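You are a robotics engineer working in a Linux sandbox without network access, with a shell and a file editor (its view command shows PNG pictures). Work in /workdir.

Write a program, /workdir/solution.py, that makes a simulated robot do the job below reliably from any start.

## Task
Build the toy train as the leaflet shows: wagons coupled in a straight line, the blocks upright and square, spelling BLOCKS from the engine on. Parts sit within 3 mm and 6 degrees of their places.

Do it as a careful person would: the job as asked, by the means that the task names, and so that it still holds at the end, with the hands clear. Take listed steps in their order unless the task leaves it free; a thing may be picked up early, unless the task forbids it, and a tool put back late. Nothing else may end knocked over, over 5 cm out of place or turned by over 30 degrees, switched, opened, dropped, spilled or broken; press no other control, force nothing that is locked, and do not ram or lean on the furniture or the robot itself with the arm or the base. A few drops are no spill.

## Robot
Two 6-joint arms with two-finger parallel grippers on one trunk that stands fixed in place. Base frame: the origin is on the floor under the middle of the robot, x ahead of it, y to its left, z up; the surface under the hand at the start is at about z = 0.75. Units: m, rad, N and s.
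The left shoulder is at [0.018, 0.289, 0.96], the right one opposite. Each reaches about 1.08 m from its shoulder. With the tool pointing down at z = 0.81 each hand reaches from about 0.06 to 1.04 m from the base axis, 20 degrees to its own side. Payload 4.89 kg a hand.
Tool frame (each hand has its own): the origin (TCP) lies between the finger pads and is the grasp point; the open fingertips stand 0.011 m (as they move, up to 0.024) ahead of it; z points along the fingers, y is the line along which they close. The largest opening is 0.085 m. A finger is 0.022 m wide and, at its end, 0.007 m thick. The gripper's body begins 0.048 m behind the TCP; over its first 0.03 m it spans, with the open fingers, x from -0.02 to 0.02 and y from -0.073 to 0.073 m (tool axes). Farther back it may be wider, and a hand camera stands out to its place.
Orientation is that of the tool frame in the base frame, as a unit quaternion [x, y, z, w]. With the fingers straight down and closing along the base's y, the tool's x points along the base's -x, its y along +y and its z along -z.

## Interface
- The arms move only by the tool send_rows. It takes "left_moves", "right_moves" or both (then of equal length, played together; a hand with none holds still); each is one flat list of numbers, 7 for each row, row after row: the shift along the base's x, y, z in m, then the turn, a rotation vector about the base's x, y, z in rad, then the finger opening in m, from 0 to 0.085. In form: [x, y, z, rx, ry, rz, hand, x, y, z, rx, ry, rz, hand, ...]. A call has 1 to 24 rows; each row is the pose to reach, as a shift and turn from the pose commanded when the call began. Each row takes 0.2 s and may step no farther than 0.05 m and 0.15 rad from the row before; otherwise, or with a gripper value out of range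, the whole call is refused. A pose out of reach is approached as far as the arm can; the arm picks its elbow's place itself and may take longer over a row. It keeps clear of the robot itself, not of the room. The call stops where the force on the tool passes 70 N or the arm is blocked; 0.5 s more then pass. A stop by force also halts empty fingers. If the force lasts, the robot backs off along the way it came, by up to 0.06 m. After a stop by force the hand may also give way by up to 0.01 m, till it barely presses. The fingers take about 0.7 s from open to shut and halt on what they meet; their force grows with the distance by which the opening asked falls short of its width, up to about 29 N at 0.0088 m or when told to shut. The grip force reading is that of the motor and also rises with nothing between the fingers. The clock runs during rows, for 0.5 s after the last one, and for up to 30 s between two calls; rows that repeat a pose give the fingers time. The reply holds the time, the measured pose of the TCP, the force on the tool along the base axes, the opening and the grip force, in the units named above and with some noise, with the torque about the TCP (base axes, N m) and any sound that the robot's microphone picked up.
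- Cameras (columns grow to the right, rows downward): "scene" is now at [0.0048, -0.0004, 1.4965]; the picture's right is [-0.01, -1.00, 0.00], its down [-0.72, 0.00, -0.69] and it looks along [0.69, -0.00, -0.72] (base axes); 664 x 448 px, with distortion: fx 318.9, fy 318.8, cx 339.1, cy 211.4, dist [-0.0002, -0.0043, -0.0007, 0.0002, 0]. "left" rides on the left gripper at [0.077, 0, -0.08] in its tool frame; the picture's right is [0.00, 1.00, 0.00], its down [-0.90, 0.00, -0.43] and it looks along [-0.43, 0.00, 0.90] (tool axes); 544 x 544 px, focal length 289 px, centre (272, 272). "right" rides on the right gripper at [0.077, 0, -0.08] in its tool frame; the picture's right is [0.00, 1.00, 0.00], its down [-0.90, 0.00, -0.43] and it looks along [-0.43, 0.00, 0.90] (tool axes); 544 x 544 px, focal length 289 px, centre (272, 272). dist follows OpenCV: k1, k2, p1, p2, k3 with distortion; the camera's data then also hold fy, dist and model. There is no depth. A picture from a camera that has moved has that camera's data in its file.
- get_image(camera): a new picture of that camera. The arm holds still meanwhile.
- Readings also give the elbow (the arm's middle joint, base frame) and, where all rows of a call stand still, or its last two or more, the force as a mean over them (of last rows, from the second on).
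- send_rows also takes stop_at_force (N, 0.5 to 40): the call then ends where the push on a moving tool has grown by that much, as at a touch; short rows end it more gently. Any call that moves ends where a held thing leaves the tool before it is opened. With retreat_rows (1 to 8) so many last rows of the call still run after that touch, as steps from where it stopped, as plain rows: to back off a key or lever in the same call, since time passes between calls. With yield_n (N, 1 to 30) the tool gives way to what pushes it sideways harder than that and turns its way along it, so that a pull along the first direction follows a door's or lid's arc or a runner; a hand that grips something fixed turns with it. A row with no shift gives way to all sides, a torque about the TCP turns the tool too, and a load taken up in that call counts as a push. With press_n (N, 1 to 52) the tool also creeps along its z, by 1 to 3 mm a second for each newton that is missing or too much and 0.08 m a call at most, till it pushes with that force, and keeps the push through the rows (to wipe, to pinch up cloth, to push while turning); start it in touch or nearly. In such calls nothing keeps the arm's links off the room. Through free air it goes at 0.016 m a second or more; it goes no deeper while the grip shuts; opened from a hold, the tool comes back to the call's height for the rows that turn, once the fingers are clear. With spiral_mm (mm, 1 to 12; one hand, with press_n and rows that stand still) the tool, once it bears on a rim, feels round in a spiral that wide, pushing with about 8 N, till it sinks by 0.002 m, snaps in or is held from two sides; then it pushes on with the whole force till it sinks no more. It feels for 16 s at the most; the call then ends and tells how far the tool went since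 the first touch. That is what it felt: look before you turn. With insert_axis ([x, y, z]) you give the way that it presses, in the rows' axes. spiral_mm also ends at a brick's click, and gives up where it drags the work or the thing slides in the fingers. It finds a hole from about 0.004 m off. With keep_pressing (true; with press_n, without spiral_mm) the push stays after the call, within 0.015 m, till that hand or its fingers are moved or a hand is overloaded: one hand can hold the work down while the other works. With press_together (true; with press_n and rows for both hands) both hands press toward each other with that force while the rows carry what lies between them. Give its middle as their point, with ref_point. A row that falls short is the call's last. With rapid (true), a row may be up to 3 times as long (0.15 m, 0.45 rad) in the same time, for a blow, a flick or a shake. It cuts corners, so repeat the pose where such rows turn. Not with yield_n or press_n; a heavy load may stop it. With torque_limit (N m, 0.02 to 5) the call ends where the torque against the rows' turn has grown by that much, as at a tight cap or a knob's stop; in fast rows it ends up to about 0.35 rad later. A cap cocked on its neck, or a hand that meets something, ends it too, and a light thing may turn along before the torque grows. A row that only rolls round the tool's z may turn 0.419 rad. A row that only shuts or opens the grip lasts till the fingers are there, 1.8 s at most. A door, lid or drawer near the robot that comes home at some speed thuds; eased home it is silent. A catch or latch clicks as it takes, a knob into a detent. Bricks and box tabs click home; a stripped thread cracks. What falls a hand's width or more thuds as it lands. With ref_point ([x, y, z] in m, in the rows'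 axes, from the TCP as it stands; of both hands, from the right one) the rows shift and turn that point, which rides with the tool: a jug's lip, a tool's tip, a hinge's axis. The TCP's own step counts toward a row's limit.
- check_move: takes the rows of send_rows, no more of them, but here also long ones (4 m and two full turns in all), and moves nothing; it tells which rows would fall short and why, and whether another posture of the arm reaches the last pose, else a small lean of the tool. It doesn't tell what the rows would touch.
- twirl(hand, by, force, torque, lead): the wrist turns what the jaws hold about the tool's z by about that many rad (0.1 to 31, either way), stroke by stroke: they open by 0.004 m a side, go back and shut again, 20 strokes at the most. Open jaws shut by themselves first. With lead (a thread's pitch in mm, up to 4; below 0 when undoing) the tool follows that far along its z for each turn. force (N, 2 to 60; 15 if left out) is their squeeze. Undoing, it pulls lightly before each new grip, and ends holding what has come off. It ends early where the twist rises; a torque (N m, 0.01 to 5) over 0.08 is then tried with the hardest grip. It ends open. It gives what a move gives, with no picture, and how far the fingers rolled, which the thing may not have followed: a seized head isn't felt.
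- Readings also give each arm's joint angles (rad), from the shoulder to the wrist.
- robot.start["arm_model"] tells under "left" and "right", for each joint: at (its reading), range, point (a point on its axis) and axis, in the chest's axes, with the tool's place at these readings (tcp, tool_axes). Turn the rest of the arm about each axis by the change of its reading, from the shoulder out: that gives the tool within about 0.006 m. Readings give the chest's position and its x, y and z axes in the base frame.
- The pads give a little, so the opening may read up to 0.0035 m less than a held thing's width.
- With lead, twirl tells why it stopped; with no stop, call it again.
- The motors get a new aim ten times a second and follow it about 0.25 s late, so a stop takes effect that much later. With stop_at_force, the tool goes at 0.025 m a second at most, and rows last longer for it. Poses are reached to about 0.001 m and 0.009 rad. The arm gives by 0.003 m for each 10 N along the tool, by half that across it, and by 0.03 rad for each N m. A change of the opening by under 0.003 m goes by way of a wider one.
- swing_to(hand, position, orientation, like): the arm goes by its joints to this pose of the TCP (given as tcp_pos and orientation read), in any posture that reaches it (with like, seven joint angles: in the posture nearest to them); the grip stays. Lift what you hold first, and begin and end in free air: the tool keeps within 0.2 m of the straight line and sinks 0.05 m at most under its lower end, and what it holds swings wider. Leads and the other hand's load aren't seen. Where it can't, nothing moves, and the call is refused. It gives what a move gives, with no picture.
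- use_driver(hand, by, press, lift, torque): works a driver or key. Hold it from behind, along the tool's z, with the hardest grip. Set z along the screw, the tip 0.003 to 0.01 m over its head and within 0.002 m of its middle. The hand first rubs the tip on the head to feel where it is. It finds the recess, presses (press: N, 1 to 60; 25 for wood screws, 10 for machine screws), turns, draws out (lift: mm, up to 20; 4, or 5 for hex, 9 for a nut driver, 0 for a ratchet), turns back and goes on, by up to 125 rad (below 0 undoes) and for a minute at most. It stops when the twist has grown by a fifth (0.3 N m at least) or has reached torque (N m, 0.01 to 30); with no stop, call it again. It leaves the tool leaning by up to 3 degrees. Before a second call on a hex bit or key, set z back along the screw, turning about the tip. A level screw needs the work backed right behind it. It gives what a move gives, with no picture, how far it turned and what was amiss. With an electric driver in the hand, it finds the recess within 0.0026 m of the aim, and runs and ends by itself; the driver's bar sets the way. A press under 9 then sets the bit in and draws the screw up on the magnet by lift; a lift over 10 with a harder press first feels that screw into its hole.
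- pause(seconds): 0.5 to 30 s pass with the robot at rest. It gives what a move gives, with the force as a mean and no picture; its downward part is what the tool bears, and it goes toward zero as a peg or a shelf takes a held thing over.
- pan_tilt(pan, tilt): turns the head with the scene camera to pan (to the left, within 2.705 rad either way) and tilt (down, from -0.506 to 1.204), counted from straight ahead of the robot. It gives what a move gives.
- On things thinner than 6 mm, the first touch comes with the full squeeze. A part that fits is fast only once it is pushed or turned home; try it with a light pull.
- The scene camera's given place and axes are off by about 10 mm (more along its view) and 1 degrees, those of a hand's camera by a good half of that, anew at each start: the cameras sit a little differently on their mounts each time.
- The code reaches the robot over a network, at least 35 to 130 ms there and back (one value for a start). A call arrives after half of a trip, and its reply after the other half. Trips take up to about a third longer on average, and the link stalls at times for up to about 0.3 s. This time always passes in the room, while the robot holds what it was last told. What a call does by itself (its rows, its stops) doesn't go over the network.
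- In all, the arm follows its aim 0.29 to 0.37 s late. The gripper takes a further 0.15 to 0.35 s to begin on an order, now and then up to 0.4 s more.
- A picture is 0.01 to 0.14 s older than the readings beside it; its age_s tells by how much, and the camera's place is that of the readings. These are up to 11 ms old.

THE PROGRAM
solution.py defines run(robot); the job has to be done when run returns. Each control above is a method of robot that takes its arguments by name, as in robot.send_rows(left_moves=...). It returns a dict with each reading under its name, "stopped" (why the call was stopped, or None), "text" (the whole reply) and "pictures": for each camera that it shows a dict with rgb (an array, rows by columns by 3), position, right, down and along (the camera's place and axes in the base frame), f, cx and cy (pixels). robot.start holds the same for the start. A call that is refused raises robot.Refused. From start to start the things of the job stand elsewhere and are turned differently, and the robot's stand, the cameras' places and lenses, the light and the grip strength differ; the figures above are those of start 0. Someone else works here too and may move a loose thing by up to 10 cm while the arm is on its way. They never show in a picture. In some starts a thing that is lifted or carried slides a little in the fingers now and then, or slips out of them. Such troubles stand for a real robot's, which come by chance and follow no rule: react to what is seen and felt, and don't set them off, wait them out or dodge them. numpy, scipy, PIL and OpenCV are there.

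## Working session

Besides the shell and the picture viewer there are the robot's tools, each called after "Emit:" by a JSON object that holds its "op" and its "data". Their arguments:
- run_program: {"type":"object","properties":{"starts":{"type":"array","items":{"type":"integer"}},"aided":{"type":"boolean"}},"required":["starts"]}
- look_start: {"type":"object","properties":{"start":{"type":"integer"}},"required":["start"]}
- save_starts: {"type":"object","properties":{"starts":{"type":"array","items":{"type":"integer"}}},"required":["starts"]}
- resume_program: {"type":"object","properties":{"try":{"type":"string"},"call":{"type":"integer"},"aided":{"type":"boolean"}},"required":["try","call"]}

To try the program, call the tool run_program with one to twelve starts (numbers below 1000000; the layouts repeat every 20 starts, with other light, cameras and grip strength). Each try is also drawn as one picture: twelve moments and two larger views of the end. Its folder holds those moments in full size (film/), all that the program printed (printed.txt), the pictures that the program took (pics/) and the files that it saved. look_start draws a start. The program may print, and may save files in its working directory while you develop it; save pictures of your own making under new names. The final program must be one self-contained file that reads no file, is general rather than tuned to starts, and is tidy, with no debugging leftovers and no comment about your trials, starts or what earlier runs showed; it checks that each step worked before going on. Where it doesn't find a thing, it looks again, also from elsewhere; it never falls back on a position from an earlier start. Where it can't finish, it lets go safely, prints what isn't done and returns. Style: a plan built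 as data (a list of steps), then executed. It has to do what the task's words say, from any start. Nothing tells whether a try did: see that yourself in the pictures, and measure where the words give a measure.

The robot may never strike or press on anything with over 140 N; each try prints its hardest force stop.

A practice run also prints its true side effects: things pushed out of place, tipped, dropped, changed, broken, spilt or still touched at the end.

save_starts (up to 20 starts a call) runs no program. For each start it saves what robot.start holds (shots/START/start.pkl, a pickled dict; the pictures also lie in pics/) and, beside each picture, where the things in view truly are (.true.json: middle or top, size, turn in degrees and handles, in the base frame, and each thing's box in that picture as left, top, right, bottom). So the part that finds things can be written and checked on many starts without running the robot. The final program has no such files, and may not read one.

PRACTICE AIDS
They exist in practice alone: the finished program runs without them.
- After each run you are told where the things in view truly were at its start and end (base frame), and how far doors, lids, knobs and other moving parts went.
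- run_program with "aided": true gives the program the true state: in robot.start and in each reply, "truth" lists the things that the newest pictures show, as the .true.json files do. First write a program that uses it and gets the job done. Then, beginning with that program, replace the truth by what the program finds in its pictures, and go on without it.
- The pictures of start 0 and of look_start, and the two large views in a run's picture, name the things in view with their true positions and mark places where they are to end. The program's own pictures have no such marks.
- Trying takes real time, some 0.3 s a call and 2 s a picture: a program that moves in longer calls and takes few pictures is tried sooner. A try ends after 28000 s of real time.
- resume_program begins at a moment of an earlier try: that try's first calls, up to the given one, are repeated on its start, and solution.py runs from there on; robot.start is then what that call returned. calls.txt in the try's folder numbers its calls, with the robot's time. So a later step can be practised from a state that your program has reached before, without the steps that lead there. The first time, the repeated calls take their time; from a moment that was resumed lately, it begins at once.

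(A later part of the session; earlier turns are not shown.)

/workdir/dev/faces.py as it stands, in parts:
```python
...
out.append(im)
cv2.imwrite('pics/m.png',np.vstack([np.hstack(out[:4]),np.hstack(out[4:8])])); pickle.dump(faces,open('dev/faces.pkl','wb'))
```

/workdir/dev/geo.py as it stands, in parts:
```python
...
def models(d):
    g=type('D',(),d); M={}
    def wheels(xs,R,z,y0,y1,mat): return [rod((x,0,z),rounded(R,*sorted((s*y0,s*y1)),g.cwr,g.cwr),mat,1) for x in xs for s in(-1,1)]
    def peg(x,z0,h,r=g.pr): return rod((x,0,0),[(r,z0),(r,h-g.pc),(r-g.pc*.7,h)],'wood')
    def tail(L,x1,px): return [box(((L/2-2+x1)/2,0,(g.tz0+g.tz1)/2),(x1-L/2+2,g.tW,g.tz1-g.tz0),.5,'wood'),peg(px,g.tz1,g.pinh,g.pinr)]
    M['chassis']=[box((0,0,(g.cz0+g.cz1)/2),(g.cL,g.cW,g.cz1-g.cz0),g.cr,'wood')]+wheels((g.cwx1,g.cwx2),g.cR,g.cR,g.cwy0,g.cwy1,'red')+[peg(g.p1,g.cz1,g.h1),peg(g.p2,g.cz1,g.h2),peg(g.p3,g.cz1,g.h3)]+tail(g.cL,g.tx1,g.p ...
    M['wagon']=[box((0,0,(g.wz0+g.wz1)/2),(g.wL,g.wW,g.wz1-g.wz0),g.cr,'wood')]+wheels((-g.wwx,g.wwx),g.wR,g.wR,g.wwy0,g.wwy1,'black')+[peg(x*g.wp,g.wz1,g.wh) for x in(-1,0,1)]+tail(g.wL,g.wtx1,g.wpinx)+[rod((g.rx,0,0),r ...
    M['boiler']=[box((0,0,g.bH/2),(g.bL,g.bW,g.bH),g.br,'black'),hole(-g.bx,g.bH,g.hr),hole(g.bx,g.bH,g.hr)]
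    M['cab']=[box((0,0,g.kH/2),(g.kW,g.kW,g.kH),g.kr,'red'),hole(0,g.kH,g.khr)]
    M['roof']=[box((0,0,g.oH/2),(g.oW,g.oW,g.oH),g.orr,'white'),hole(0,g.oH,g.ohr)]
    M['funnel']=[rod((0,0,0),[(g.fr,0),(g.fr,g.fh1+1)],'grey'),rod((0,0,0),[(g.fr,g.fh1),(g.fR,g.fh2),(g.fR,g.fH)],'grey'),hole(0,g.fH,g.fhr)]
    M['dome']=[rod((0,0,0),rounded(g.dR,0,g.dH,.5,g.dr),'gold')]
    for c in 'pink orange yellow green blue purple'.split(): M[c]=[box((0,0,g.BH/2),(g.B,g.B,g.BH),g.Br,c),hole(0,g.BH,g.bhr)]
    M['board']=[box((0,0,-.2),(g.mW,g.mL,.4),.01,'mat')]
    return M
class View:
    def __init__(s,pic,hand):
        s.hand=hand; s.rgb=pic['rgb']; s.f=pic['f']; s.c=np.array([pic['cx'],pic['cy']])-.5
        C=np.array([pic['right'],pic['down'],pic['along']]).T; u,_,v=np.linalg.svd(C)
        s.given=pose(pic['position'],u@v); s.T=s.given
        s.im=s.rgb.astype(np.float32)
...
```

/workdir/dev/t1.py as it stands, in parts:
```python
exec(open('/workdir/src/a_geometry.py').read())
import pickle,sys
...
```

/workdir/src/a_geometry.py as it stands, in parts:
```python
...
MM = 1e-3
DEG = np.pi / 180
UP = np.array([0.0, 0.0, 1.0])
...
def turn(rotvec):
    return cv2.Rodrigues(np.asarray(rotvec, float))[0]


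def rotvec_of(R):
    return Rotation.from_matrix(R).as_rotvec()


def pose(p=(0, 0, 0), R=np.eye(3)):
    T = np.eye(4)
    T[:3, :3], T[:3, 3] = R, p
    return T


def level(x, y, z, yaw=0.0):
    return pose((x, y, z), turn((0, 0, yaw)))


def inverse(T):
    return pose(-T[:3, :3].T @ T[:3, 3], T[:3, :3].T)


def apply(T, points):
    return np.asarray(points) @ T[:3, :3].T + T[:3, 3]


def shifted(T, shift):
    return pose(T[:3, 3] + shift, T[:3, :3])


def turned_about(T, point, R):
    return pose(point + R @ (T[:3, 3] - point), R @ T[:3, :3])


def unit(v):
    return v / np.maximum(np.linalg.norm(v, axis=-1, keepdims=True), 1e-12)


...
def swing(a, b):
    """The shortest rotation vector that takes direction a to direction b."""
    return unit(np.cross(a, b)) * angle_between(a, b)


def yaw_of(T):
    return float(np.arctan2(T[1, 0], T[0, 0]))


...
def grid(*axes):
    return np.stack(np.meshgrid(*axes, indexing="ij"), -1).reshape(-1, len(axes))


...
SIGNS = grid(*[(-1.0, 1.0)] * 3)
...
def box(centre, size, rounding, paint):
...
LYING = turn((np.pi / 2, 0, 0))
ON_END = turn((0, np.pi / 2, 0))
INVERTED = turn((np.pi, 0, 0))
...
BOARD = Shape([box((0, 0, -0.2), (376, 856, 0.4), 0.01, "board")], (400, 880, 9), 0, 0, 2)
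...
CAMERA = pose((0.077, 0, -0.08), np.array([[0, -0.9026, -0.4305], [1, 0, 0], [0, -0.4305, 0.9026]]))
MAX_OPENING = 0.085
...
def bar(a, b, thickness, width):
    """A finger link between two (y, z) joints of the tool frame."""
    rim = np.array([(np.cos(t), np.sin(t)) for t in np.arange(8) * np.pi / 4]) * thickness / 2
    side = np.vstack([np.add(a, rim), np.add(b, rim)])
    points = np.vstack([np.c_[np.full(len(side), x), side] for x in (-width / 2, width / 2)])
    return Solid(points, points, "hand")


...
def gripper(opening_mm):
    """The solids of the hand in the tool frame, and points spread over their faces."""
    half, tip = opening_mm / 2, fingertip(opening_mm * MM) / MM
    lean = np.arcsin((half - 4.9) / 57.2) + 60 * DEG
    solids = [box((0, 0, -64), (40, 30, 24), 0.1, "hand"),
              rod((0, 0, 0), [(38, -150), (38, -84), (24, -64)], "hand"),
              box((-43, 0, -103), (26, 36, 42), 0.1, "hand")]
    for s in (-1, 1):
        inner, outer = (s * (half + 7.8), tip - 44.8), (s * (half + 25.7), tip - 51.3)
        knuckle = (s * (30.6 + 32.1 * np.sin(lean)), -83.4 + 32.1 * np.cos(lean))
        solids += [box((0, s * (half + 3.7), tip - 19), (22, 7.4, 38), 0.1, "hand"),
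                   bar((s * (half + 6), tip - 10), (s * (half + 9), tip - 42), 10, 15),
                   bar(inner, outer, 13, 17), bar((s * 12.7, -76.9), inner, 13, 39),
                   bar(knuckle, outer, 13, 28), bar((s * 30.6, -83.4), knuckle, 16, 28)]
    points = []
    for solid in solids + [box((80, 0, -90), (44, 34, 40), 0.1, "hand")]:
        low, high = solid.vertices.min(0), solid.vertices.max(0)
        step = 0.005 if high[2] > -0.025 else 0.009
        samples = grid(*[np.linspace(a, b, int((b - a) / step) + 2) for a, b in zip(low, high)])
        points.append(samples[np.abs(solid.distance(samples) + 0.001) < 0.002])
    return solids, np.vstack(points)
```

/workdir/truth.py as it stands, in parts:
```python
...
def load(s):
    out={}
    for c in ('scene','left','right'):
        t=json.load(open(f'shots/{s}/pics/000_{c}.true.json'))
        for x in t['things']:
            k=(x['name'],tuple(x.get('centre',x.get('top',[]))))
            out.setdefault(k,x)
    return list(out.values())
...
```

View /workdir/pics/m.png

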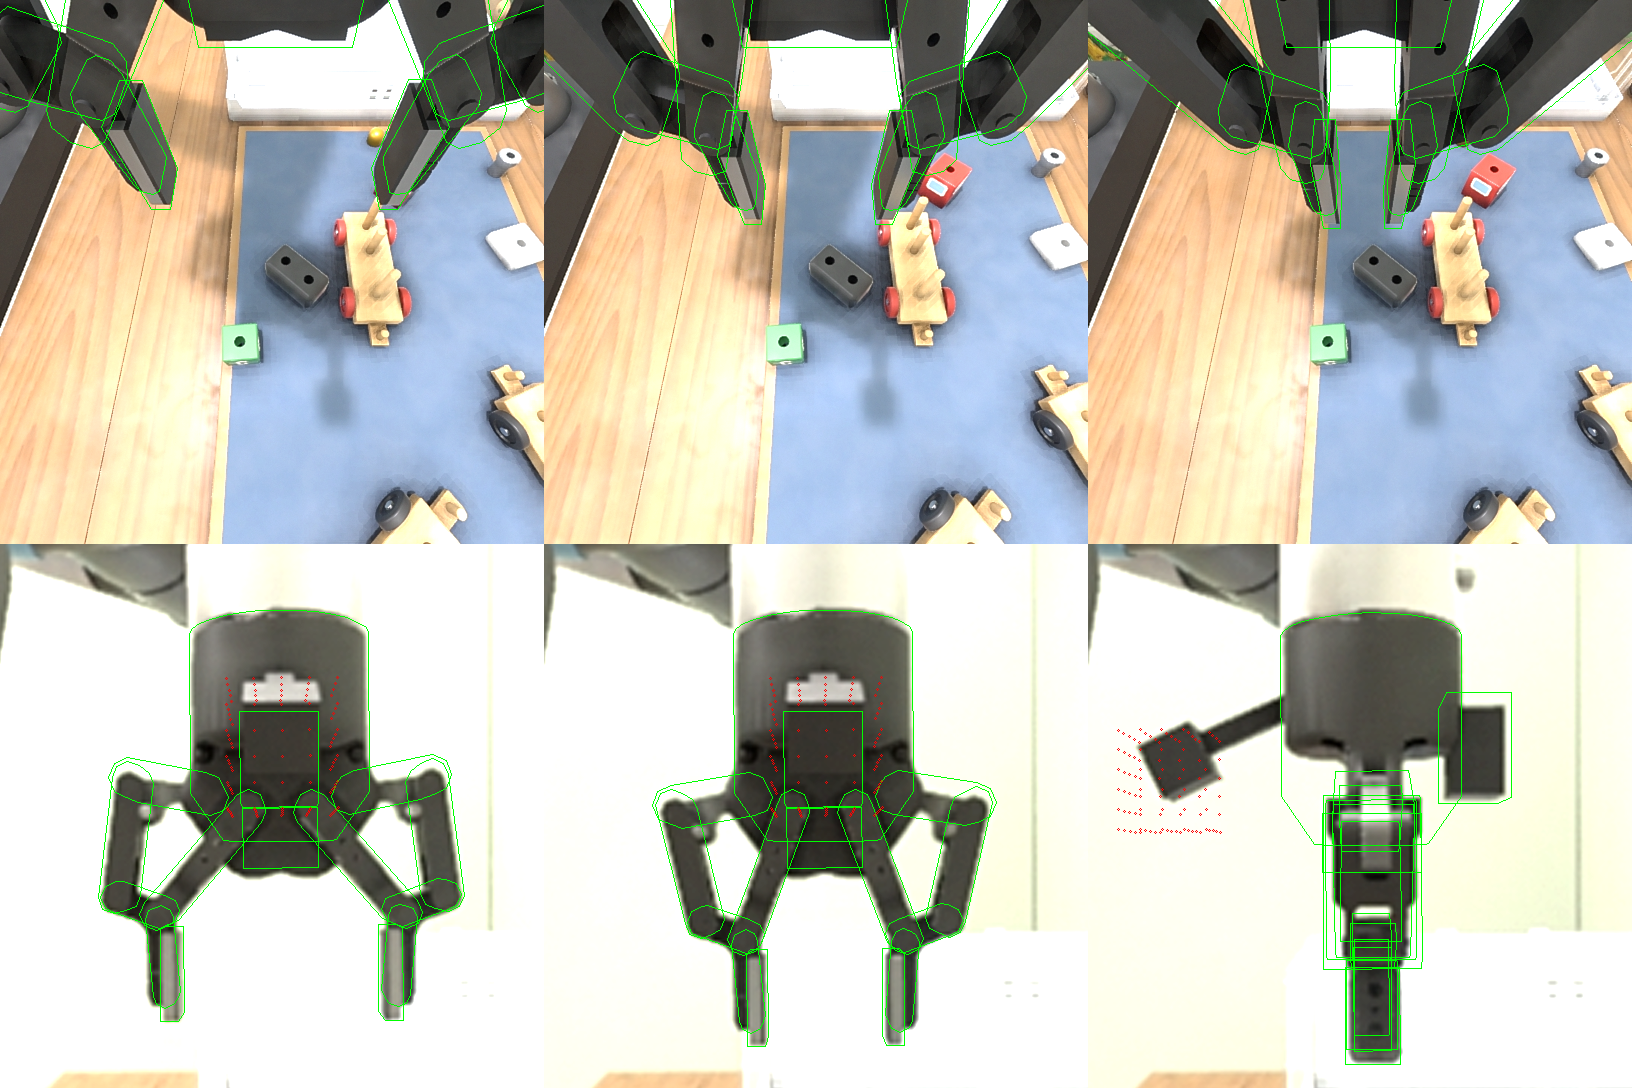

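```bash
cd /workdir; python3 - <<'E'
s=open('src/a_geometry.py').read()
s=s.replace("bar((s * (half + 6), tip - 10), (s * (half + 9), tip - 42), 10, 15)","bar((s * (half + 8), tip - 11), (s * (half + 9), tip - 42), 10, 15)")
s=s.replace('box((0, 0, -64), (40, 30, 24), 0.1, "hand")','box((0, 0, -62), (40, 30, 26), 0.1, "hand")')
s=s.replace("step = 0.005 if high[2] > -0.025 else 0.009","step = 0.0055 if high[2] > 0 else 0.01")
s=s.replace("box((80, 0, -90), (44, 34, 40), 0.1, \"hand\")","box((80, 0, -94), (44, 36, 44), 0.1, \"hand\")")
open('src/a_geometry.py','w').write(s)
import pickle,numpy as np,cv2
f=pickle.load(open('dev/faces.pkl','rb'))
for k,L in zip('pink orange yellow green blue purple'.split(),'BLOCKS'):
    m=f[k].min(2).astype(float); c=m[int((47-30.25)*8):int((47-5.25)*8),int((24-6.25)*8):int((24+6.25)*8)]
    lo=np.median(m[int((47-30)*8):int((47-6)*8),int(10*8):int(15*8)],1)[:,None]; lo=cv2.resize(lo,(1,c.shape[0])); hi=np.percentile(c,90)
    b=cv2.resize(np.clip((c-lo)/(hi-lo),0,1),(7,11),interpolation=cv2.INTER_AREA)
    print(L,' '.join(''.join('#' if x>.45 else '.' for x in r) for r in b))
E
cat > src/b_vision.py <<'E'


# ---------------------------------------------------------------- pictures

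# Colours relative to the board's, as (log R/G, log B/G, log brightness):
# share of the picture, mean, then the covariance's Cholesky factor row by row.
COLOURS = [
]
# What stands on the four sides of a part: height of its middle, width and height in mm, rows.
MARKINGS = {
}
SEEN = 0.45         # a fit that scores this much is taken for the part


def colour_features(image, reference):
    logs = np.log(image + 10) - np.log(reference + 10).astype(np.float32)
    return np.stack([logs[..., 0] - logs[..., 1], logs[..., 2] - logs[..., 1], logs.mean(-1)], -1)


def paint_evidence(features):
    """For each paint, how likely each pixel shows it (0 to 255)."""
    likely = {}
    for paint, share, mean, factor in COLOURS:
        root = np.zeros((3, 3), np.float32)
        root[np.tril_indices(3)] = factor
        whitened = (features - np.float32(mean)) @ np.linalg.inv(root).T
        spread = np.einsum("...i,...i", whitened, whitened)
        density = share / root.diagonal().prod() * (1 + spread / 7) ** -5
        likely[paint] = likely.get(paint, 0) + density
    total = sum(likely.values()) + 1e-20
    neutral, light = likely.pop("neutral"), features[..., 2]
    likely["white"] = neutral * np.clip(light / 0.3, 0, 1)
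    likely["black"] = neutral * np.clip((0.3 - light) / 0.4, 0, 1)
    likely["grey"] = neutral * np.clip(np.minimum(light + 1.4, 0.9 - light) / 0.4, 0, 1)
    return {paint: (255 * value / total).astype(np.uint8) for paint, value in likely.items()}


def sample(image, uv):
    """Image values at pixel places of any array shape."""
    flat = np.clip(uv.reshape(-1, 2), -9, 9999).astype(np.float32)
    count = len(flat)
    flat = np.pad(flat, ((0, 1024 - count % 1024), (0, 0))).reshape(-1, 1024, 2)
    values = cv2.remap(image, flat, None, cv2.INTER_LINEAR, borderMode=cv2.BORDER_REPLICATE)
    return values.reshape(-1, *image.shape[2:])[:count].reshape(uv.shape[:-1] + image.shape[2:])


class View:
    """One picture with its camera; for a hand's camera also the hand that shows in it."""

    def __init__(self, picture, hand=None, opening=MAX_OPENING, mount=np.eye(4)):
        self.hand = hand
        self.image = picture["rgb"].astype(np.float32)
        self.focal = picture["f"]
        self.centre = np.array([picture["cx"], picture["cy"]]) - 0.5
        u, _, v = np.linalg.svd(np.c_[picture["right"], picture["down"], picture["along"]])
        self.given = pose(picture["position"], u @ v)
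        self.pose = self.given @ mount
        self.tool = self.given @ inverse(CAMERA)
        self.fingers = gripper(round(opening / MM))[0] if hand else []
        self.paints, self.clear = {}, None
        self.mask_hand()

    @property
    def eye(self):
        return self.pose[:3, 3]

    def local(self, points):
        return (points - self.eye) @ self.pose[:3, :3]

    def project(self, points):
        local = self.local(points)
        return local[..., :2] / np.maximum(local[..., 2:], 1e-3) * self.focal + self.centre

    def rays(self, uv):
        return np.c_[(uv - self.centre) / self.focal, np.ones(len(uv))] @ self.pose[:3, :3].T

    def mask_hand(self):
        """Mark the pixels that the hand leaves free."""
        self.clear = np.zeros(self.image.shape[:2], np.uint8)
        self.clear[4:-4, 4:-4] = 1
        for solid in self.fingers:
            points = apply(self.tool, solid.vertices)
            points = points[self.local(points)[:, 2] > 0.005]
            if len(points) > 2:
                hull = cv2.convexHull(self.project(points).round().astype(np.int32))
                cv2.fillConvexPoly(self.clear, hull, 0)
                cv2.polylines(self.clear, [hull], True, 0, 5)

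    def board_colour(self, board):
        """The colour of the well-lit board in this picture; None if too little of it shows."""
        points = apply(board, grid(np.linspace(-0.17, 0.17, 60), np.linspace(-0.41, 0.41, 140), [0]))
        uv = self.project(points)
        pixels = sample(self.image, uv[sample(self.clear, uv) > 0])
        logs = np.log(pixels + 10)
        pixels = pixels[(np.abs(logs[:, 2] - logs[:, 0] - 0.3) < 0.25)
                        & (np.abs(logs[:, 1] - logs[:, 0] - 0.15) < 0.15)]
        if len(pixels) < 80:
            return None
        return np.median(pixels[pixels.sum(1) >= np.median(pixels.sum(1))], axis=0)

    def classify(self, reference):
        smooth = cv2.GaussianBlur(self.image, (0, 0), 0.7)
        self.paints = paint_evidence(colour_features(smooth, reference))

    def evidence(self, paint, uv):
        return sample(self.paints[paint], uv) / 255


# ---------------------------------------------------------------- fitting shapes to pictures

def placed(shape, T):
    return [(solid, T) for solid in shape.solids]


def cast(origin, directions, solids):
    """For each ray, the index of the first solid that it meets (or -1) and how far that is."""
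    depth, first = np.full(len(directions), np.inf), np.full(len(directions), -1)
    units = unit(directions)
    for index, (solid, T) in enumerate(solids):
        offset = apply(T, solid.centre) - origin
        near = np.flatnonzero(offset @ offset - (units @ offset) ** 2 < solid.radius ** 2)
        if len(near) == 0:
            continue
        normals = solid.planes[:, :3] @ T[:3, :3].T
        slope = directions[near] @ normals.T + 1e-12
        t = -(normals @ (origin - T[:3, 3]) + solid.planes[:, 3]) / slope
        enter, leave = np.where(slope < 0, t, 0).max(1), np.where(slope > 0, t, np.inf).min(1)
        hit = (enter < leave) & (enter < depth[near])
        depth[near[hit]], first[near[hit]] = enter[hit], index
    return first, depth


def silhouette(view, solid, T, spacing):
    """Points of a solid (own frame) along its outline in the picture, with outward normals."""
    world = apply(T, solid.vertices)
    depth = view.local(world)[:, 2]
    if depth.min() < 0.02:
        return np.zeros((0, 3)), np.zeros((0, 2))
    uv = view.project(world)
    hull = cv2.convexHull(uv.astype(np.float32), returnPoints=False)[:, 0]
    a, b = hull, np.roll(hull, -1)
    sides = uv[b] - uv[a]
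    lengths = np.linalg.norm(sides, axis=1) + 1e-9
    ends = np.cumsum(lengths)
    count = int(np.clip(ends[-1] / spacing, 10, 200))
    along = (np.arange(count) + 0.5) * ends[-1] / count
    k = np.searchsorted(ends, along)
    t = 1 - (ends[k] - along) / lengths[k]
    t = (t * depth[a[k]] / (t * depth[a[k]] + (1 - t) * depth[b[k]]))[:, None]
    points = solid.vertices[a[k]] * (1 - t) + solid.vertices[b[k]] * t
    return points, np.c_[sides[k, 1], -sides[k, 0]] / lengths[k, None]


def board_outline(view, T):
    """Like silhouette, for the edge of the board's blue field, which may pass behind the camera."""
    corners = np.array([(1, 1, 0), (-1, 1, 0), (-1, -1, 0), (1, -1, 0)]) * BOARD.vertices.max(0)
    sides = np.roll(corners, -1, axis=0) - corners
    points = np.vstack([c + np.linspace(0.02, 0.98, 70)[:, None] * s for c, s in zip(corners, sides)])
    ahead = points + np.repeat(unit(sides), 70, axis=0) * MM
    step = unit(view.project(apply(T, ahead)) - view.project(apply(T, points)))
    front = view.local(apply(T, points))[:, 2] > 0.05
    return points[front], np.c_[-step[:, 1], step[:, 0]][front]


def contour(view, shape, T, others):
    """The edges of a part that should show: points (own frame), picture normals and paints."""
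    if shape is BOARD:
        pieces = [board_outline(view, T)]
    else:
        pieces = [silhouette(view, solid, T, 3) for solid in shape.solids]
    owner = np.concatenate([np.full(len(p), i) for i, (p, _) in enumerate(pieces)])
    points, normals = (np.vstack(x) for x in zip(*pieces))
    world = apply(T, points)
    uv = view.project(world)
    solids = placed(shape, T) + others
    paints = np.array([solid.paint for solid, _ in solids] + [""])
    inner, _ = cast(view.eye, view.rays(uv - 1.5 * normals), solids)
    outer, depth = cast(view.eye, view.rays(uv + 2.5 * normals), solids)
    behind = depth > view.local(world)[:, 2] - MM
    rim = (paints[owner] == "hole") & (outer >= 0) & (outer < len(shape.solids))
    keep = (inner == owner) & (paints[outer] != paints[owner]) & (behind | rim)
    keep &= sample(view.clear, uv + normals) > 0
    return points[keep], normals[keep], paints[owner[keep]]


def find_edges(view, uv, normals, paints, reach):
    """How far along each normal the picture's edge lies (pixels), and how far to trust it."""
    t = np.arange(-reach - 3, reach + 3.01, 0.5)
    lines = uv[:, None] + t[:, None] * normals[:, None]
    across = np.c_[-normals[:, 1], normals[:, 0]][:, None]
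    colours = sum(sample(view.image, lines + k * across) for k in (-1, 0, 1)) / 3
    inside = -np.log(colours.mean(2) + 10) * 2
    for paint in set(paints) - {"hole"}:
        inside[paints == paint] = view.evidence(paint, lines[paints == paint])
    inside = cv2.blur(inside, (5, 1))
    drop = np.clip(inside[:, :-8] - inside[:, 8:], 0, 1)[:, 1:-1]
    change = (colours[:, 2:] - colours[:, :-2])[:, 4:-4]
    strength = np.linalg.norm(change - 0.4 * change.mean(2, keepdims=True), axis=2)
    t = t[5:-5]
    merit = np.sqrt(strength) * (0.1 + drop) * np.exp(-0.5 * (t / (reach + 1)) ** 2)
    peak = (strength[:, 1:-1] >= strength[:, :-2]) & (strength[:, 1:-1] >= strength[:, 2:])
    k, row = 1 + np.argmax(merit[:, 1:-1] * peak, axis=1), np.arange(len(uv))
    a, b, c = strength[row, k - 1], strength[row, k], strength[row, k + 1]
    offset = t[k] + np.clip(0.25 * (a - c) / np.minimum(a - 2 * b + c, -1e-6), -0.5, 0.5)
    return offset, peak[row, k - 1] * np.minimum(b / 8, 1) * np.minimum(0.25 + 2 * drop[row, k], 1)


def edge_terms(view, shape, T, others, reach):
    """Edge errors and weights, with their slopes for a twist of the part and of the camera."""
    points, normals, paints = contour(view, shape, T, others)
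    if len(points) < 4:
        return np.zeros(0), np.zeros(0), np.zeros((0, 6)), np.zeros((0, 6))
    world = apply(T, points)
    local = view.local(world)
    error, trust = find_edges(view, view.project(world), normals, paints, reach)
    weight = trust / (1 + (error / (0.55 * reach)) ** 2) ** 2
    slope = np.c_[normals, -(normals * local[:, :2]).sum(1) / local[:, 2]] * view.focal / local[:, 2:]
    in_base = slope @ view.pose[:3, :3].T
    of_part = np.c_[in_base * MM, np.cross(world - apply(T, shape.centre), in_base) * DEG]
    of_camera = -np.c_[slope * MM, np.cross(local, slope) * DEG]
    return error, weight, of_part, of_camera


def twisted(shape, T, twist):
    """The pose after a shift (mm) and a turn about the part's middle (degrees), in base axes."""
    T = turned_about(T, apply(T, shape.centre), turn(twist[3:] * DEG))
    return shifted(T, twist[:3] * MM)


def twist_between(shape, A, B):
    return np.r_[(apply(B, shape.centre) - apply(A, shape.centre)) / MM,
                 rotvec_of(B[:3, :3] @ A[:3, :3].T) / DEG]


def stiffness(spreads, axes=np.eye(3)):
    """The prior of a pose from its six spreads (mm, degrees) along the given axes."""
    both = np.kron(np.eye(2), axes)
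    return both @ np.diag(1 / np.square(spreads, dtype=float)) @ both.T


LOOSE = stiffness((20, 20, 10, 8, 8, 30))
STANDING = stiffness((20, 20, 0.03, 0.02, 0.02, 30))
LEANING = stiffness((10, 10, 1, 1.5, 1.5, 10))


def fit(shape, T, views, others, prior, reaches=(6, 5, 3, 2, 1.5, 1.5), anchor=None):
    """Move a pose until the shape's edges lie on those of the pictures."""
    anchor = T if anchor is None else anchor
    for reach in reaches:
        normal, pull = prior.copy(), prior @ twist_between(shape, T, anchor)
        for view in views:
            error, weight, slopes, _ = edge_terms(view, shape, T, others, reach)
            normal += slopes.T @ (slopes * weight[:, None])
            pull += slopes.T @ (weight * error)
        T = twisted(shape, T, np.linalg.solve(normal, pull))
    return T


def judge(shape, T, views, others):
    """How well a pose explains the pictures (0 to 1); None if hardly any of the part is in view."""
    on_edge, painted = [], []
    solids = placed(shape, T) + others
    for view in views:
        points, normals, paints = contour(view, shape, T, others)
        if len(points) < 12:
            continue
        world = apply(T, points)
        error, trust = find_edges(view, view.project(world), normals, paints, 3)
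        slack = 0.7 + 0.25 * MM * view.focal / view.local(world)[:, 2]
        on_edge += list(np.minimum(2 * trust, 1) * np.exp(-0.5 * (error / slack) ** 2))
        uv = view.project(apply(T, shape.skin))
        uv = uv[sample(view.clear, uv) > 0]
        first, _ = cast(view.eye, view.rays(uv), solids)
        for index, solid in enumerate(shape.solids):
            if solid.paint != "hole" and np.any(first == index):
                painted += list(view.evidence(solid.paint, uv[first == index]))
    if not on_edge or not painted:
        return None
    return float(np.mean(on_edge) * min(1.0, np.mean(painted) / 0.65))


def best_twist(shape, T, view, others, twists):
    """Of many small changes of a pose, the one whose outline best encloses the part's paint."""
    points, normals, paints = contour(view, shape, T, others)
    middle = apply(T, shape.centre)
    spins = Rotation.from_rotvec(twists[:, 3:] * DEG).as_matrix()
    world = (apply(T, points) - middle) @ spins.transpose(0, 2, 1) + (middle + twists[:, :3] * MM)[:, None]
    uv = view.project(world)
    score = -1e-3 * np.linalg.norm(twists, axis=1)
    for paint in set(paints) - {"hole"}:
        at, out = uv[:, paints == paint], 3 * normals[paints == paint]
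        score += (view.evidence(paint, at - out) - view.evidence(paint, at + out)).sum(1)
    return twisted(shape, T, twists[np.argmax(score)])


def marking_match(shape, T, views, others):
    """How well the holes and the letters or windows of a cube-like part agree with a pose."""
    height, width, tall, rows = MARKINGS[shape.marking]
    picture = np.pad(np.float32([[c == "#" for c in row] for row in rows.split()]), 1)
    half = np.array(shape.size) / 2
    a, b = grid(*[np.linspace(-0.78, 0.78, 25)] * 2).T
    at = np.c_[a * half[1] / width + 0.5, 0.5 - (half[2] * (1 + b) - height) / tall]
    sign = sample(picture, at * (np.array(picture.shape[::-1]) - 2) + 0.5)
    opening = -1.0 * (np.hypot(a, b) * half[0] < 5.4)
    faces = [(turn((0, 0, k * np.pi / 2)), np.c_[0 * a + 1, a, b], sign) for k in range(4)]
    faces += [(R, np.c_[a, b, 0 * a + 1], opening) for R in (np.eye(3), INVERTED)]
    total = weights = 1e-9
    for view, (R, points, pattern) in itertools.product(views, faces):
        world = apply(T, (points * half) @ R.T * MM + shape.centre)
        sight = view.eye - world.mean(0)
        facing = unit(world.mean(0) - apply(T, shape.centre)) @ unit(sight)
        if facing < 0.25:
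            continue
        uv = view.project(world)
        shown = (sample(view.clear, uv) > 0) & (cast(view.eye, view.rays(uv), others)[1]
                                                > view.local(world)[:, 2])
        if shown.mean() > 0.7:
            value = np.log(sample(view.image, uv[shown]).min(1) + 20)
            value, expected = value - value.mean(), pattern[shown] - pattern[shown].mean()
            weight = facing / (sight @ sight)
            total += weight * unit(value) @ unit(expected)
            weights += weight
    return total / weights


def which_way_up(shape, T, views, others):
    """Turn a fitted cube so that its markings agree with the pictures."""
    turns = [np.eye(3), INVERTED, LYING, LYING.T, ON_END, ON_END.T]
    poses = [T @ turned_about(np.eye(4), shape.centre, R) for R in turns]
    return max(poses, key=lambda P: marking_match(shape, P, views, others) + 0.01 * P[2, 2])


# ---------------------------------------------------------------- searching

class Overhead:
    """Several pictures merged into maps from above, each sharp at one height."""
    CELL = 2.5 * MM

    def __init__(self, views, frame, low, high):
        self.views, self.frame, self.low = views, frame, np.array(low)
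        axes = [np.arange(a, b, self.CELL) for a, b in zip(low, high)]
        self.size = tuple(len(a) for a in axes)
        self.cells = grid(*axes, [0.0])
        self.levels = {}

    def evidence(self, paint, height):
        if height not in self.levels:
            places = [v.project(apply(self.frame, self.cells + height * UP)) for v in self.views]
            self.levels[height] = [(np.float32(uv), sample(v.clear, uv))
                                   for v, uv in zip(self.views, places)]
        total = count = 0
        for view, (uv, shown) in zip(self.views, self.levels[height]):
            total, count = total + shown * view.evidence(paint, uv), count + shown
        return np.float32(total / (count + 0.3)).reshape(self.size)

    def place(self, index):
        return np.r_[self.low + np.array(np.unravel_index(index, self.size)) * self.CELL, 0]


def resting(shape, R):
    """The pose of a shape that lies on the plane z = 0, turned by R, its middle over the origin."""
    middle = R @ shape.centre
    return pose((-middle[0], -middle[1], -(shape.vertices @ R[2]).min()), R)


def footprints(shape, T):
    """Correlation kernels of a resting shape seen from above, one for each of its paints."""
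    cells = int(shape.radius / Overhead.CELL) + 5
    line = np.arange(-cells, cells + 1) * Overhead.CELL
    solids = [(solid, T) for solid in shape.solids if solid.paint != "hole"]
    first, _ = cast(50 * UP, grid(line, line, [-50.0]), solids)
    seen = np.array([solid.paint for solid, _ in solids] + [""])[first].reshape(len(line), -1)
    kernels = {}
    for paint in set(seen.ravel()) - {""}:
        inside = np.float32(seen == paint)
        halo = cv2.dilate(inside, cv2.getStructuringElement(cv2.MORPH_ELLIPSE, (9, 9))) - inside
        kernels[paint] = inside / inside.sum() - 0.7 * halo / halo.sum()
    return kernels


def guesses(shape, overhead, taken, floor=0.0):
    """Likely poses of a shape that rests at the given height, the likeliest first."""
    found = []
    for R in (np.eye(3), *shape.rests):
        upright = abs(R[2, 2]) > 0.9
        span = (360 / shape.symmetry if shape.symmetry else 1) if upright else 360
        if not upright and shape.symmetry > 1:
            span = 180
        rest = resting(shape, R)
        top = min(0.75 * apply(rest, shape.vertices)[:, 2].max(), 0.026)
        height = round((floor + top) / 0.012) * 0.012
        maps = {}
        for yaw in np.arange(0, span, 10 if shape.is_vehicle else 22.5) * DEG:
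            T = level(0, 0, floor, yaw) @ rest
            kernels = footprints(shape, T)
            for paint in kernels.keys() - maps.keys():
                maps[paint] = overhead.evidence(paint, height)
            score = np.mean([cv2.filter2D(maps[p], -1, k) for p, k in kernels.items()], axis=0)
            score[taken] = -1
            for _ in range(2):
                best = int(np.argmax(score))
                found.append((score.flat[best] + 0.05 * (R[2, 2] > 0.9),
                              overhead.frame @ shifted(T, overhead.place(best))))
                cv2.circle(score, [int(i) for i in np.unravel_index(best, score.shape)[::-1]], 14, -1, -1)
    return [T for score, T in sorted(found, key=lambda item: -item[0]) if score > 0.1]


def nearest_views(views, point, count):
    """The closest pictures that show a point."""
    shown = [v for v in views if sample(v.clear, v.project(point + 0.015 * SIGNS)).mean() > 0.7]
    return sorted(shown, key=lambda v: np.linalg.norm(v.eye - point))[:count]


def locate_board(views, height):
    """A first pose of the board: a bluish field of its size with wood all round it."""
    cell = 0.006
    xs, ys = np.arange(0, 1.4, cell), np.arange(-1, 1, cell)
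    points = grid(xs, ys, [height])
    blue = np.zeros(len(points))
    for view in views:
        uv = view.project(points)
        logs = np.log(sample(view.image, uv) + 10)
        blue += np.clip((logs[:, 2] - logs[:, 0] + 0.1) / 0.25, -1, 1) * sample(view.clear, uv)
    blue = np.float32(np.clip(blue, -1, 1)).reshape(len(xs), -1)
    line, best = np.arange(-90, 91) * cell, (-1, None)
    for yaw in np.arange(-30, 31, 1.5) * DEG:
        local = np.abs(grid(line, line, [0]) @ turn((0, 0, yaw)))[:, :2] - BOARD.vertices.max(0)[:2]
        outside = local.max(1).reshape(len(line), -1)
        field, frame = outside < 0, (outside > 0) & (outside < 0.03)
        score = cv2.filter2D(blue, -1, field / field.sum() - frame / frame.sum())
        i, j = np.unravel_index(np.argmax(score), score.shape)
        if score[i, j] > best[0]:
            best = (score[i, j], level(xs[i], ys[j], height, yaw))
    return best[1] if best[0] > 0.7 else None
E
```

```text
B ######. ####### ###.### ###.### ######. ####### ###.### ###.### ###.### ######. #####..
L .###... .###... .###... .###... .###... .###... .###... .###... .###... .#####. .#####.
O .#####. ####### ####### ###.### ###.### ###.### ###.### ###.### ###.### .#####. ..###..
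C .#####. .###### ###.### ###.### ###.##. ###.... ###.### ###.### ###.### .#####. ..###..
K ###.### ####### ######. ######. ######. ######. ######. ######. ######. ###.### ###.###
S .####.. ######. ####### ######. #####.. ..####. ...###. ###.### ###.### ######. ..###..
```

```bash
cd /workdir; python3 - <<'E'
import pickle,numpy as np,cv2
f=pickle.load(open('dev/faces.pkl','rb')); out=''
for k,L in zip('pink orange yellow green blue purple'.split(),'BLOCKS'):
    m=f[k].min(2).astype(float); c=m[int((47-30.25)*8):int((47-5.25)*8),int((24-6.25)*8):int((24+6.25)*8)]
    lo=np.median(m[int((47-30)*8):int((47-6)*8),int(10*8):int(15*8)],1)[:,None]; lo=cv2.resize(lo,(1,c.shape[0])); hi=np.percentile(c,90)
    b=cv2.resize(np.clip((c-lo)/(hi-lo),0,1),(8,16),interpolation=cv2.INTER_AREA)>(.55 if L!='S' else .55)
    if L=='O': b=np.array([[x=='#' for x in r] for r in ['.######.','########']+['###..###']*12+['########','.######.']])
    print(L,' '.join(''.join('#' if x else '.' for x in r) for r in b))
    out+='    "%s": (18, 12.5, 25, "%s"),\n'%(L,' '.join('%02X'%v for v in np.packbits(b,axis=1)[:,0]))
out+='    "window": (30.6, 26.5, 19, "FF FF FF FF FF FF"),\n'
s=open('src/b_vision.py').read()
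s=s.replace('MARKINGS = {\n','MARKINGS = {\n'+out).replace("height of its middle, width and height in mm, rows.","height of its middle, width and height in mm,\n# and its rows from the top as bit patterns.")
s=s.replace('''np.pad(np.float32([[c == "#" for c in row] for row in rows.split()]), 1)''','''np.pad(np.float32(np.unpackbits(np.uint8(list(bytes.fromhex(rows)))[:, None], axis=1)), 1)''')
open('src/b_vision.py','w').write(s)
E
cat > src/c_arm.py <<'E'


# ---------------------------------------------------------------- the arms

class Setback(Exception):
    """Something did not go as meant; the step is tried again after a new look."""


class Arm:
    """One arm: its reach, its moves, its fingers and its camera."""
    UPPER, FORE, LINK, TOOL, OFFSET = 0.425, 0.392, 0.1, 0.242, 0.133
    ROLL_LIMIT = 2.9

    def __init__(self, robot, name):
        self.robot, self.name, self.reply = robot, name, robot.start
        self.side = 1 if name == "left" else -1
        self.base = np.add(robot.start["chest position"], robot.start["arm_model"][name]["point"][0])
        self.opening = MAX_OPENING
        self.mount = np.eye(4)          # true camera pose in the reported one
        self.bias = np.eye(4)           # tool pose by the camera in the tool pose as read
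        self.colour = None              # the board's colour in this camera
        self.held, self.grip = None, None       # the part in the fingers, its pose in the tool frame
        self.aim = self.tool

    @property
    def tool(self):
        R = Rotation.from_quat(self.reply[self.name + "_orientation"]).as_matrix()
        return pose(self.reply[self.name + "_tcp_pos"], R) @ self.bias

    @property
    def width(self):
        return self.reply[self.name + "_width"]

    def wrist(self, point, axis):
        """The wrist's centre, the arm plane's radial and normal, and the last link's direction."""
        centre = point - self.TOOL * axis
        away = centre - self.base
        heading = np.arctan2(away[1], away[0]) + self.side * np.arcsin(
            min(1.0, self.OFFSET / np.hypot(away[0], away[1])))
        radial = np.array([np.cos(heading), np.sin(heading), 0])
        normal = np.cross(UP, radial)
        return centre, radial, normal, unit(np.cross(axis, normal))

    def roll(self, T):
        """The last joint's angle at a pose."""
        link = self.wrist(T[:3, 3], T[:3, 2])[3]
        return float(np.arctan2(link @ T[:3, 1], -link @ T[:3, 0]))

    def rolled(self, point, axis, roll):
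        x = turn(axis * roll) @ -self.wrist(point, axis)[3]
        return pose(point, np.c_[x, np.cross(axis, x), axis])

    def links(self, T):
        """Balls (x, y, z, radius) along the wrist and forearm; None if the pose is out of reach."""
        centre, radial, normal, link = self.wrist(T[:3, 3], T[:3, 2])
        bend = centre - self.LINK * link
        out, rise = (bend - self.base) @ radial, bend[2] - self.base[2]
        span = np.hypot(out, rise)
        if out < 0.12 or not 0.25 < span < 0.803 or abs(self.roll(T)) > self.ROLL_LIMIT:
            return None
        lift = np.arctan2(rise, out) + np.arccos(
            (span ** 2 + self.UPPER ** 2 - self.FORE ** 2) / (2 * span * self.UPPER))
        elbow = self.base + self.UPPER * (np.cos(lift) * radial + np.sin(lift) * UP)
        chain = np.c_[[T[:3, 3] - 0.16 * T[:3, 2], centre, bend, bend + self.side * 0.127 * normal, elbow],
                      [0.04, 0.04, 0.042, 0.042, 0.055]]
        return np.vstack([np.linspace(a, b, 7) for a, b in zip(chain, chain[1:])])

    def between(self, A, B, stride):
        """Poses from A to B in a straight line, each within one row's step of the last."""
        rolls, lean = (self.roll(A), self.roll(B)), swing(A[:3, 2], B[:3, 2])
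        count = int(np.linalg.norm(B[:3, 3] - A[:3, 3]) / stride) + 1
        while True:
            poses = [self.rolled(A[:3, 3] + t * (B[:3, 3] - A[:3, 3]), turn(t * lean) @ A[:3, 2],
                                 rolls[0] + t * (rolls[1] - rolls[0]))
                     for t in np.linspace(0, 1, count + 1)]
            most = max(np.linalg.norm(rotvec_of(Q[:3, :3] @ P[:3, :3].T)) for P, Q in zip(poses, poses[1:]))
            if most < 0.14 or count > 200:
                return poses[1:]
            count = int(count * most / 0.135) + 1

    def send(self, poses, **options):
        """Play poses as rows; returns why the robot stopped, or None."""
        for start in range(0, len(poses), 20):
            chunk = poses[start:start + 20]
            rows = [np.r_[T[:3, 3] - self.aim[:3, 3], rotvec_of(T[:3, :3] @ self.aim[:3, :3].T), self.opening]
                    for T in chunk]
            self.reply = self.robot.send_rows(**{self.name + "_moves": np.ravel(rows).tolist()}, **options)
            self.aim = self.tool if self.reply["stopped"] else chunk[-1]
            if self.reply["stopped"]:
                return self.reply["stopped"]
        return None

    def move(self, *waypoints, stride=None, **options):
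        stride = stride or (0.03 if self.held else 0.045)
        poses = [T for A, B in zip((self.aim, *waypoints), waypoints) for T in self.between(A, B, stride)]
        return self.send(poses + [poses[-1]], **options)

    def aim_for(self, T):
        """The command that brings the tool to T, given how far it now is from its command."""
        now = self.tool
        return pose(T[:3, 3] + self.aim[:3, 3] - now[:3, 3], self.aim[:3, :3] @ now[:3, :3].T @ T[:3, :3])

    def set_fingers(self, opening):
        self.opening = float(np.clip(opening, 0, MAX_OPENING))
        return self.send([self.aim] * 2)

    def picture(self):
        picture = self.robot.get_image(camera=self.name)["pictures"][self.name]
        view = View(picture, self.name, float(np.clip(self.width, 0, MAX_OPENING)), self.mount)
        self.bias = self.bias @ inverse(self.tool) @ view.tool
        return view
E
cat > build.sh <<'E'
#!/bin/bash
cd /workdir; cat src/a_geometry.py src/b_vision.py src/c_arm.py "$@" > solution.py; python3 -c "import ast;ast.parse(open('solution.py').read())"
E
chmod +x build.sh
cat > dev/x_survey.py <<'E'

import pickle
SURVEY = [(0.00, 0.24, 0, 15), (0.03, 0.02, -20, 42), (0.00, 0.28, 80, 32), (0.0, 0.04, -80, 34), (-0.08, 0.25, -140, 14), (0.08, 0.22, 25, 40)]
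def vantage(arm, target, distance, bearing, slant):
    for ease in np.linspace(0, 1, 11):
        R = turn((0, 0, bearing)) @ turn((0, 25.5 * DEG - slant, 0)) @ np.diag([-1.0, 1, -1])
        eye = target - distance * (R @ CAMERA[:3, 2])
        T = pose(eye - R @ CAMERA[:3, 3], R)
        T[2, 3] = max(T[2, 3], 1.03)
        T[:2, 3] += 0.6 * ease * (np.array([0.45, 0.25 * arm.side]) - T[:2, 3])
        if arm.links(T) is not None and T[0, 3] > 0.25: return T
def run(robot):
    arms = [Arm(robot, n) for n in ('left', 'right')]
    first = [View(p, c if c != 'scene' else None) for c, p in robot.start['pictures'].items()]
    board = locate_board(first, .759); print(board[:3, 3], yaw_of(board))
    home = lambda a: pose((0.3, 0.42 * a.side, 1.12), np.diag([-1.0, 1, -1]))
    out = []
    arms[1].move(home(arms[1]))
    for arm in arms:
        for x, y, bearing, slant in SURVEY:
            T = vantage(arm, apply(board, (x, y * arm.side, 0)), 0.42, yaw_of(board) + bearing * DEG * arm.side, slant * DEG)
            st = arm.move(T)
            pic = robot.get_image(camera=arm.name)['pictures'][arm.name]; v = View(pic, arm.name)
            d = inverse(arm.tool) @ v.tool; e = inverse(T) @ arm.tool
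            print(arm.name, st, T[:3, 3].round(2), 'roll %.2f %.2f' % (arm.roll(T), arm.reply[arm.name + '_joint angles'][6]), 'elbow', (arm.links(T)[-1, :3] - arm.reply[arm.name + '_elbow']).round(3),
                  'bias', (d[:3, 3] / MM).round(1), (rotvec_of(d[:3, :3]) / MM).round(1), 'err', (e[:3, 3] / MM).round(1), (rotvec_of(e[:3, :3]) / MM).round(0))
            out.append((arm.name, pic))
        arm.move(home(arm))
    pickle.dump((board, out), open('survey.pkl', 'wb'))
E
./build.sh dev/x_survey.py
```

```text
B ######.. #######. ######## ###..### ###..### ###.#### #######. #######. ######## ###..### ###..### ###..### ###..### #######. #######. ........
L .###.... .###.... .###.... .###.... .###.... .###.... .###.... .###.... .###.... .###.... .###.... .###.... .###.... .######. .######. ..####..
O .######. ######## ###..### ###..### ###..### ###..### ###..### ###..### ###..### ###..### ###..### ###..### ###..### ###..### ######## .######.
C ..####.. .######. .####### ######## ###..### ###..### ###..##. ###..... ###..... ###..### ###..### ###..### ###..### .######. .######. ........
K ###.#### ###.#### ###.###. #######. #######. #######. ######.. ######.. ######.. #######. #######. ###.###. ###.###. ###.###. ###..### ###..###
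S ..####.. .######. #######. ###.###. ###.###. ####.... .####... .#####.. ...####. ....###. ###.#### ###..### ###.###. .######. .######. ...##...
```

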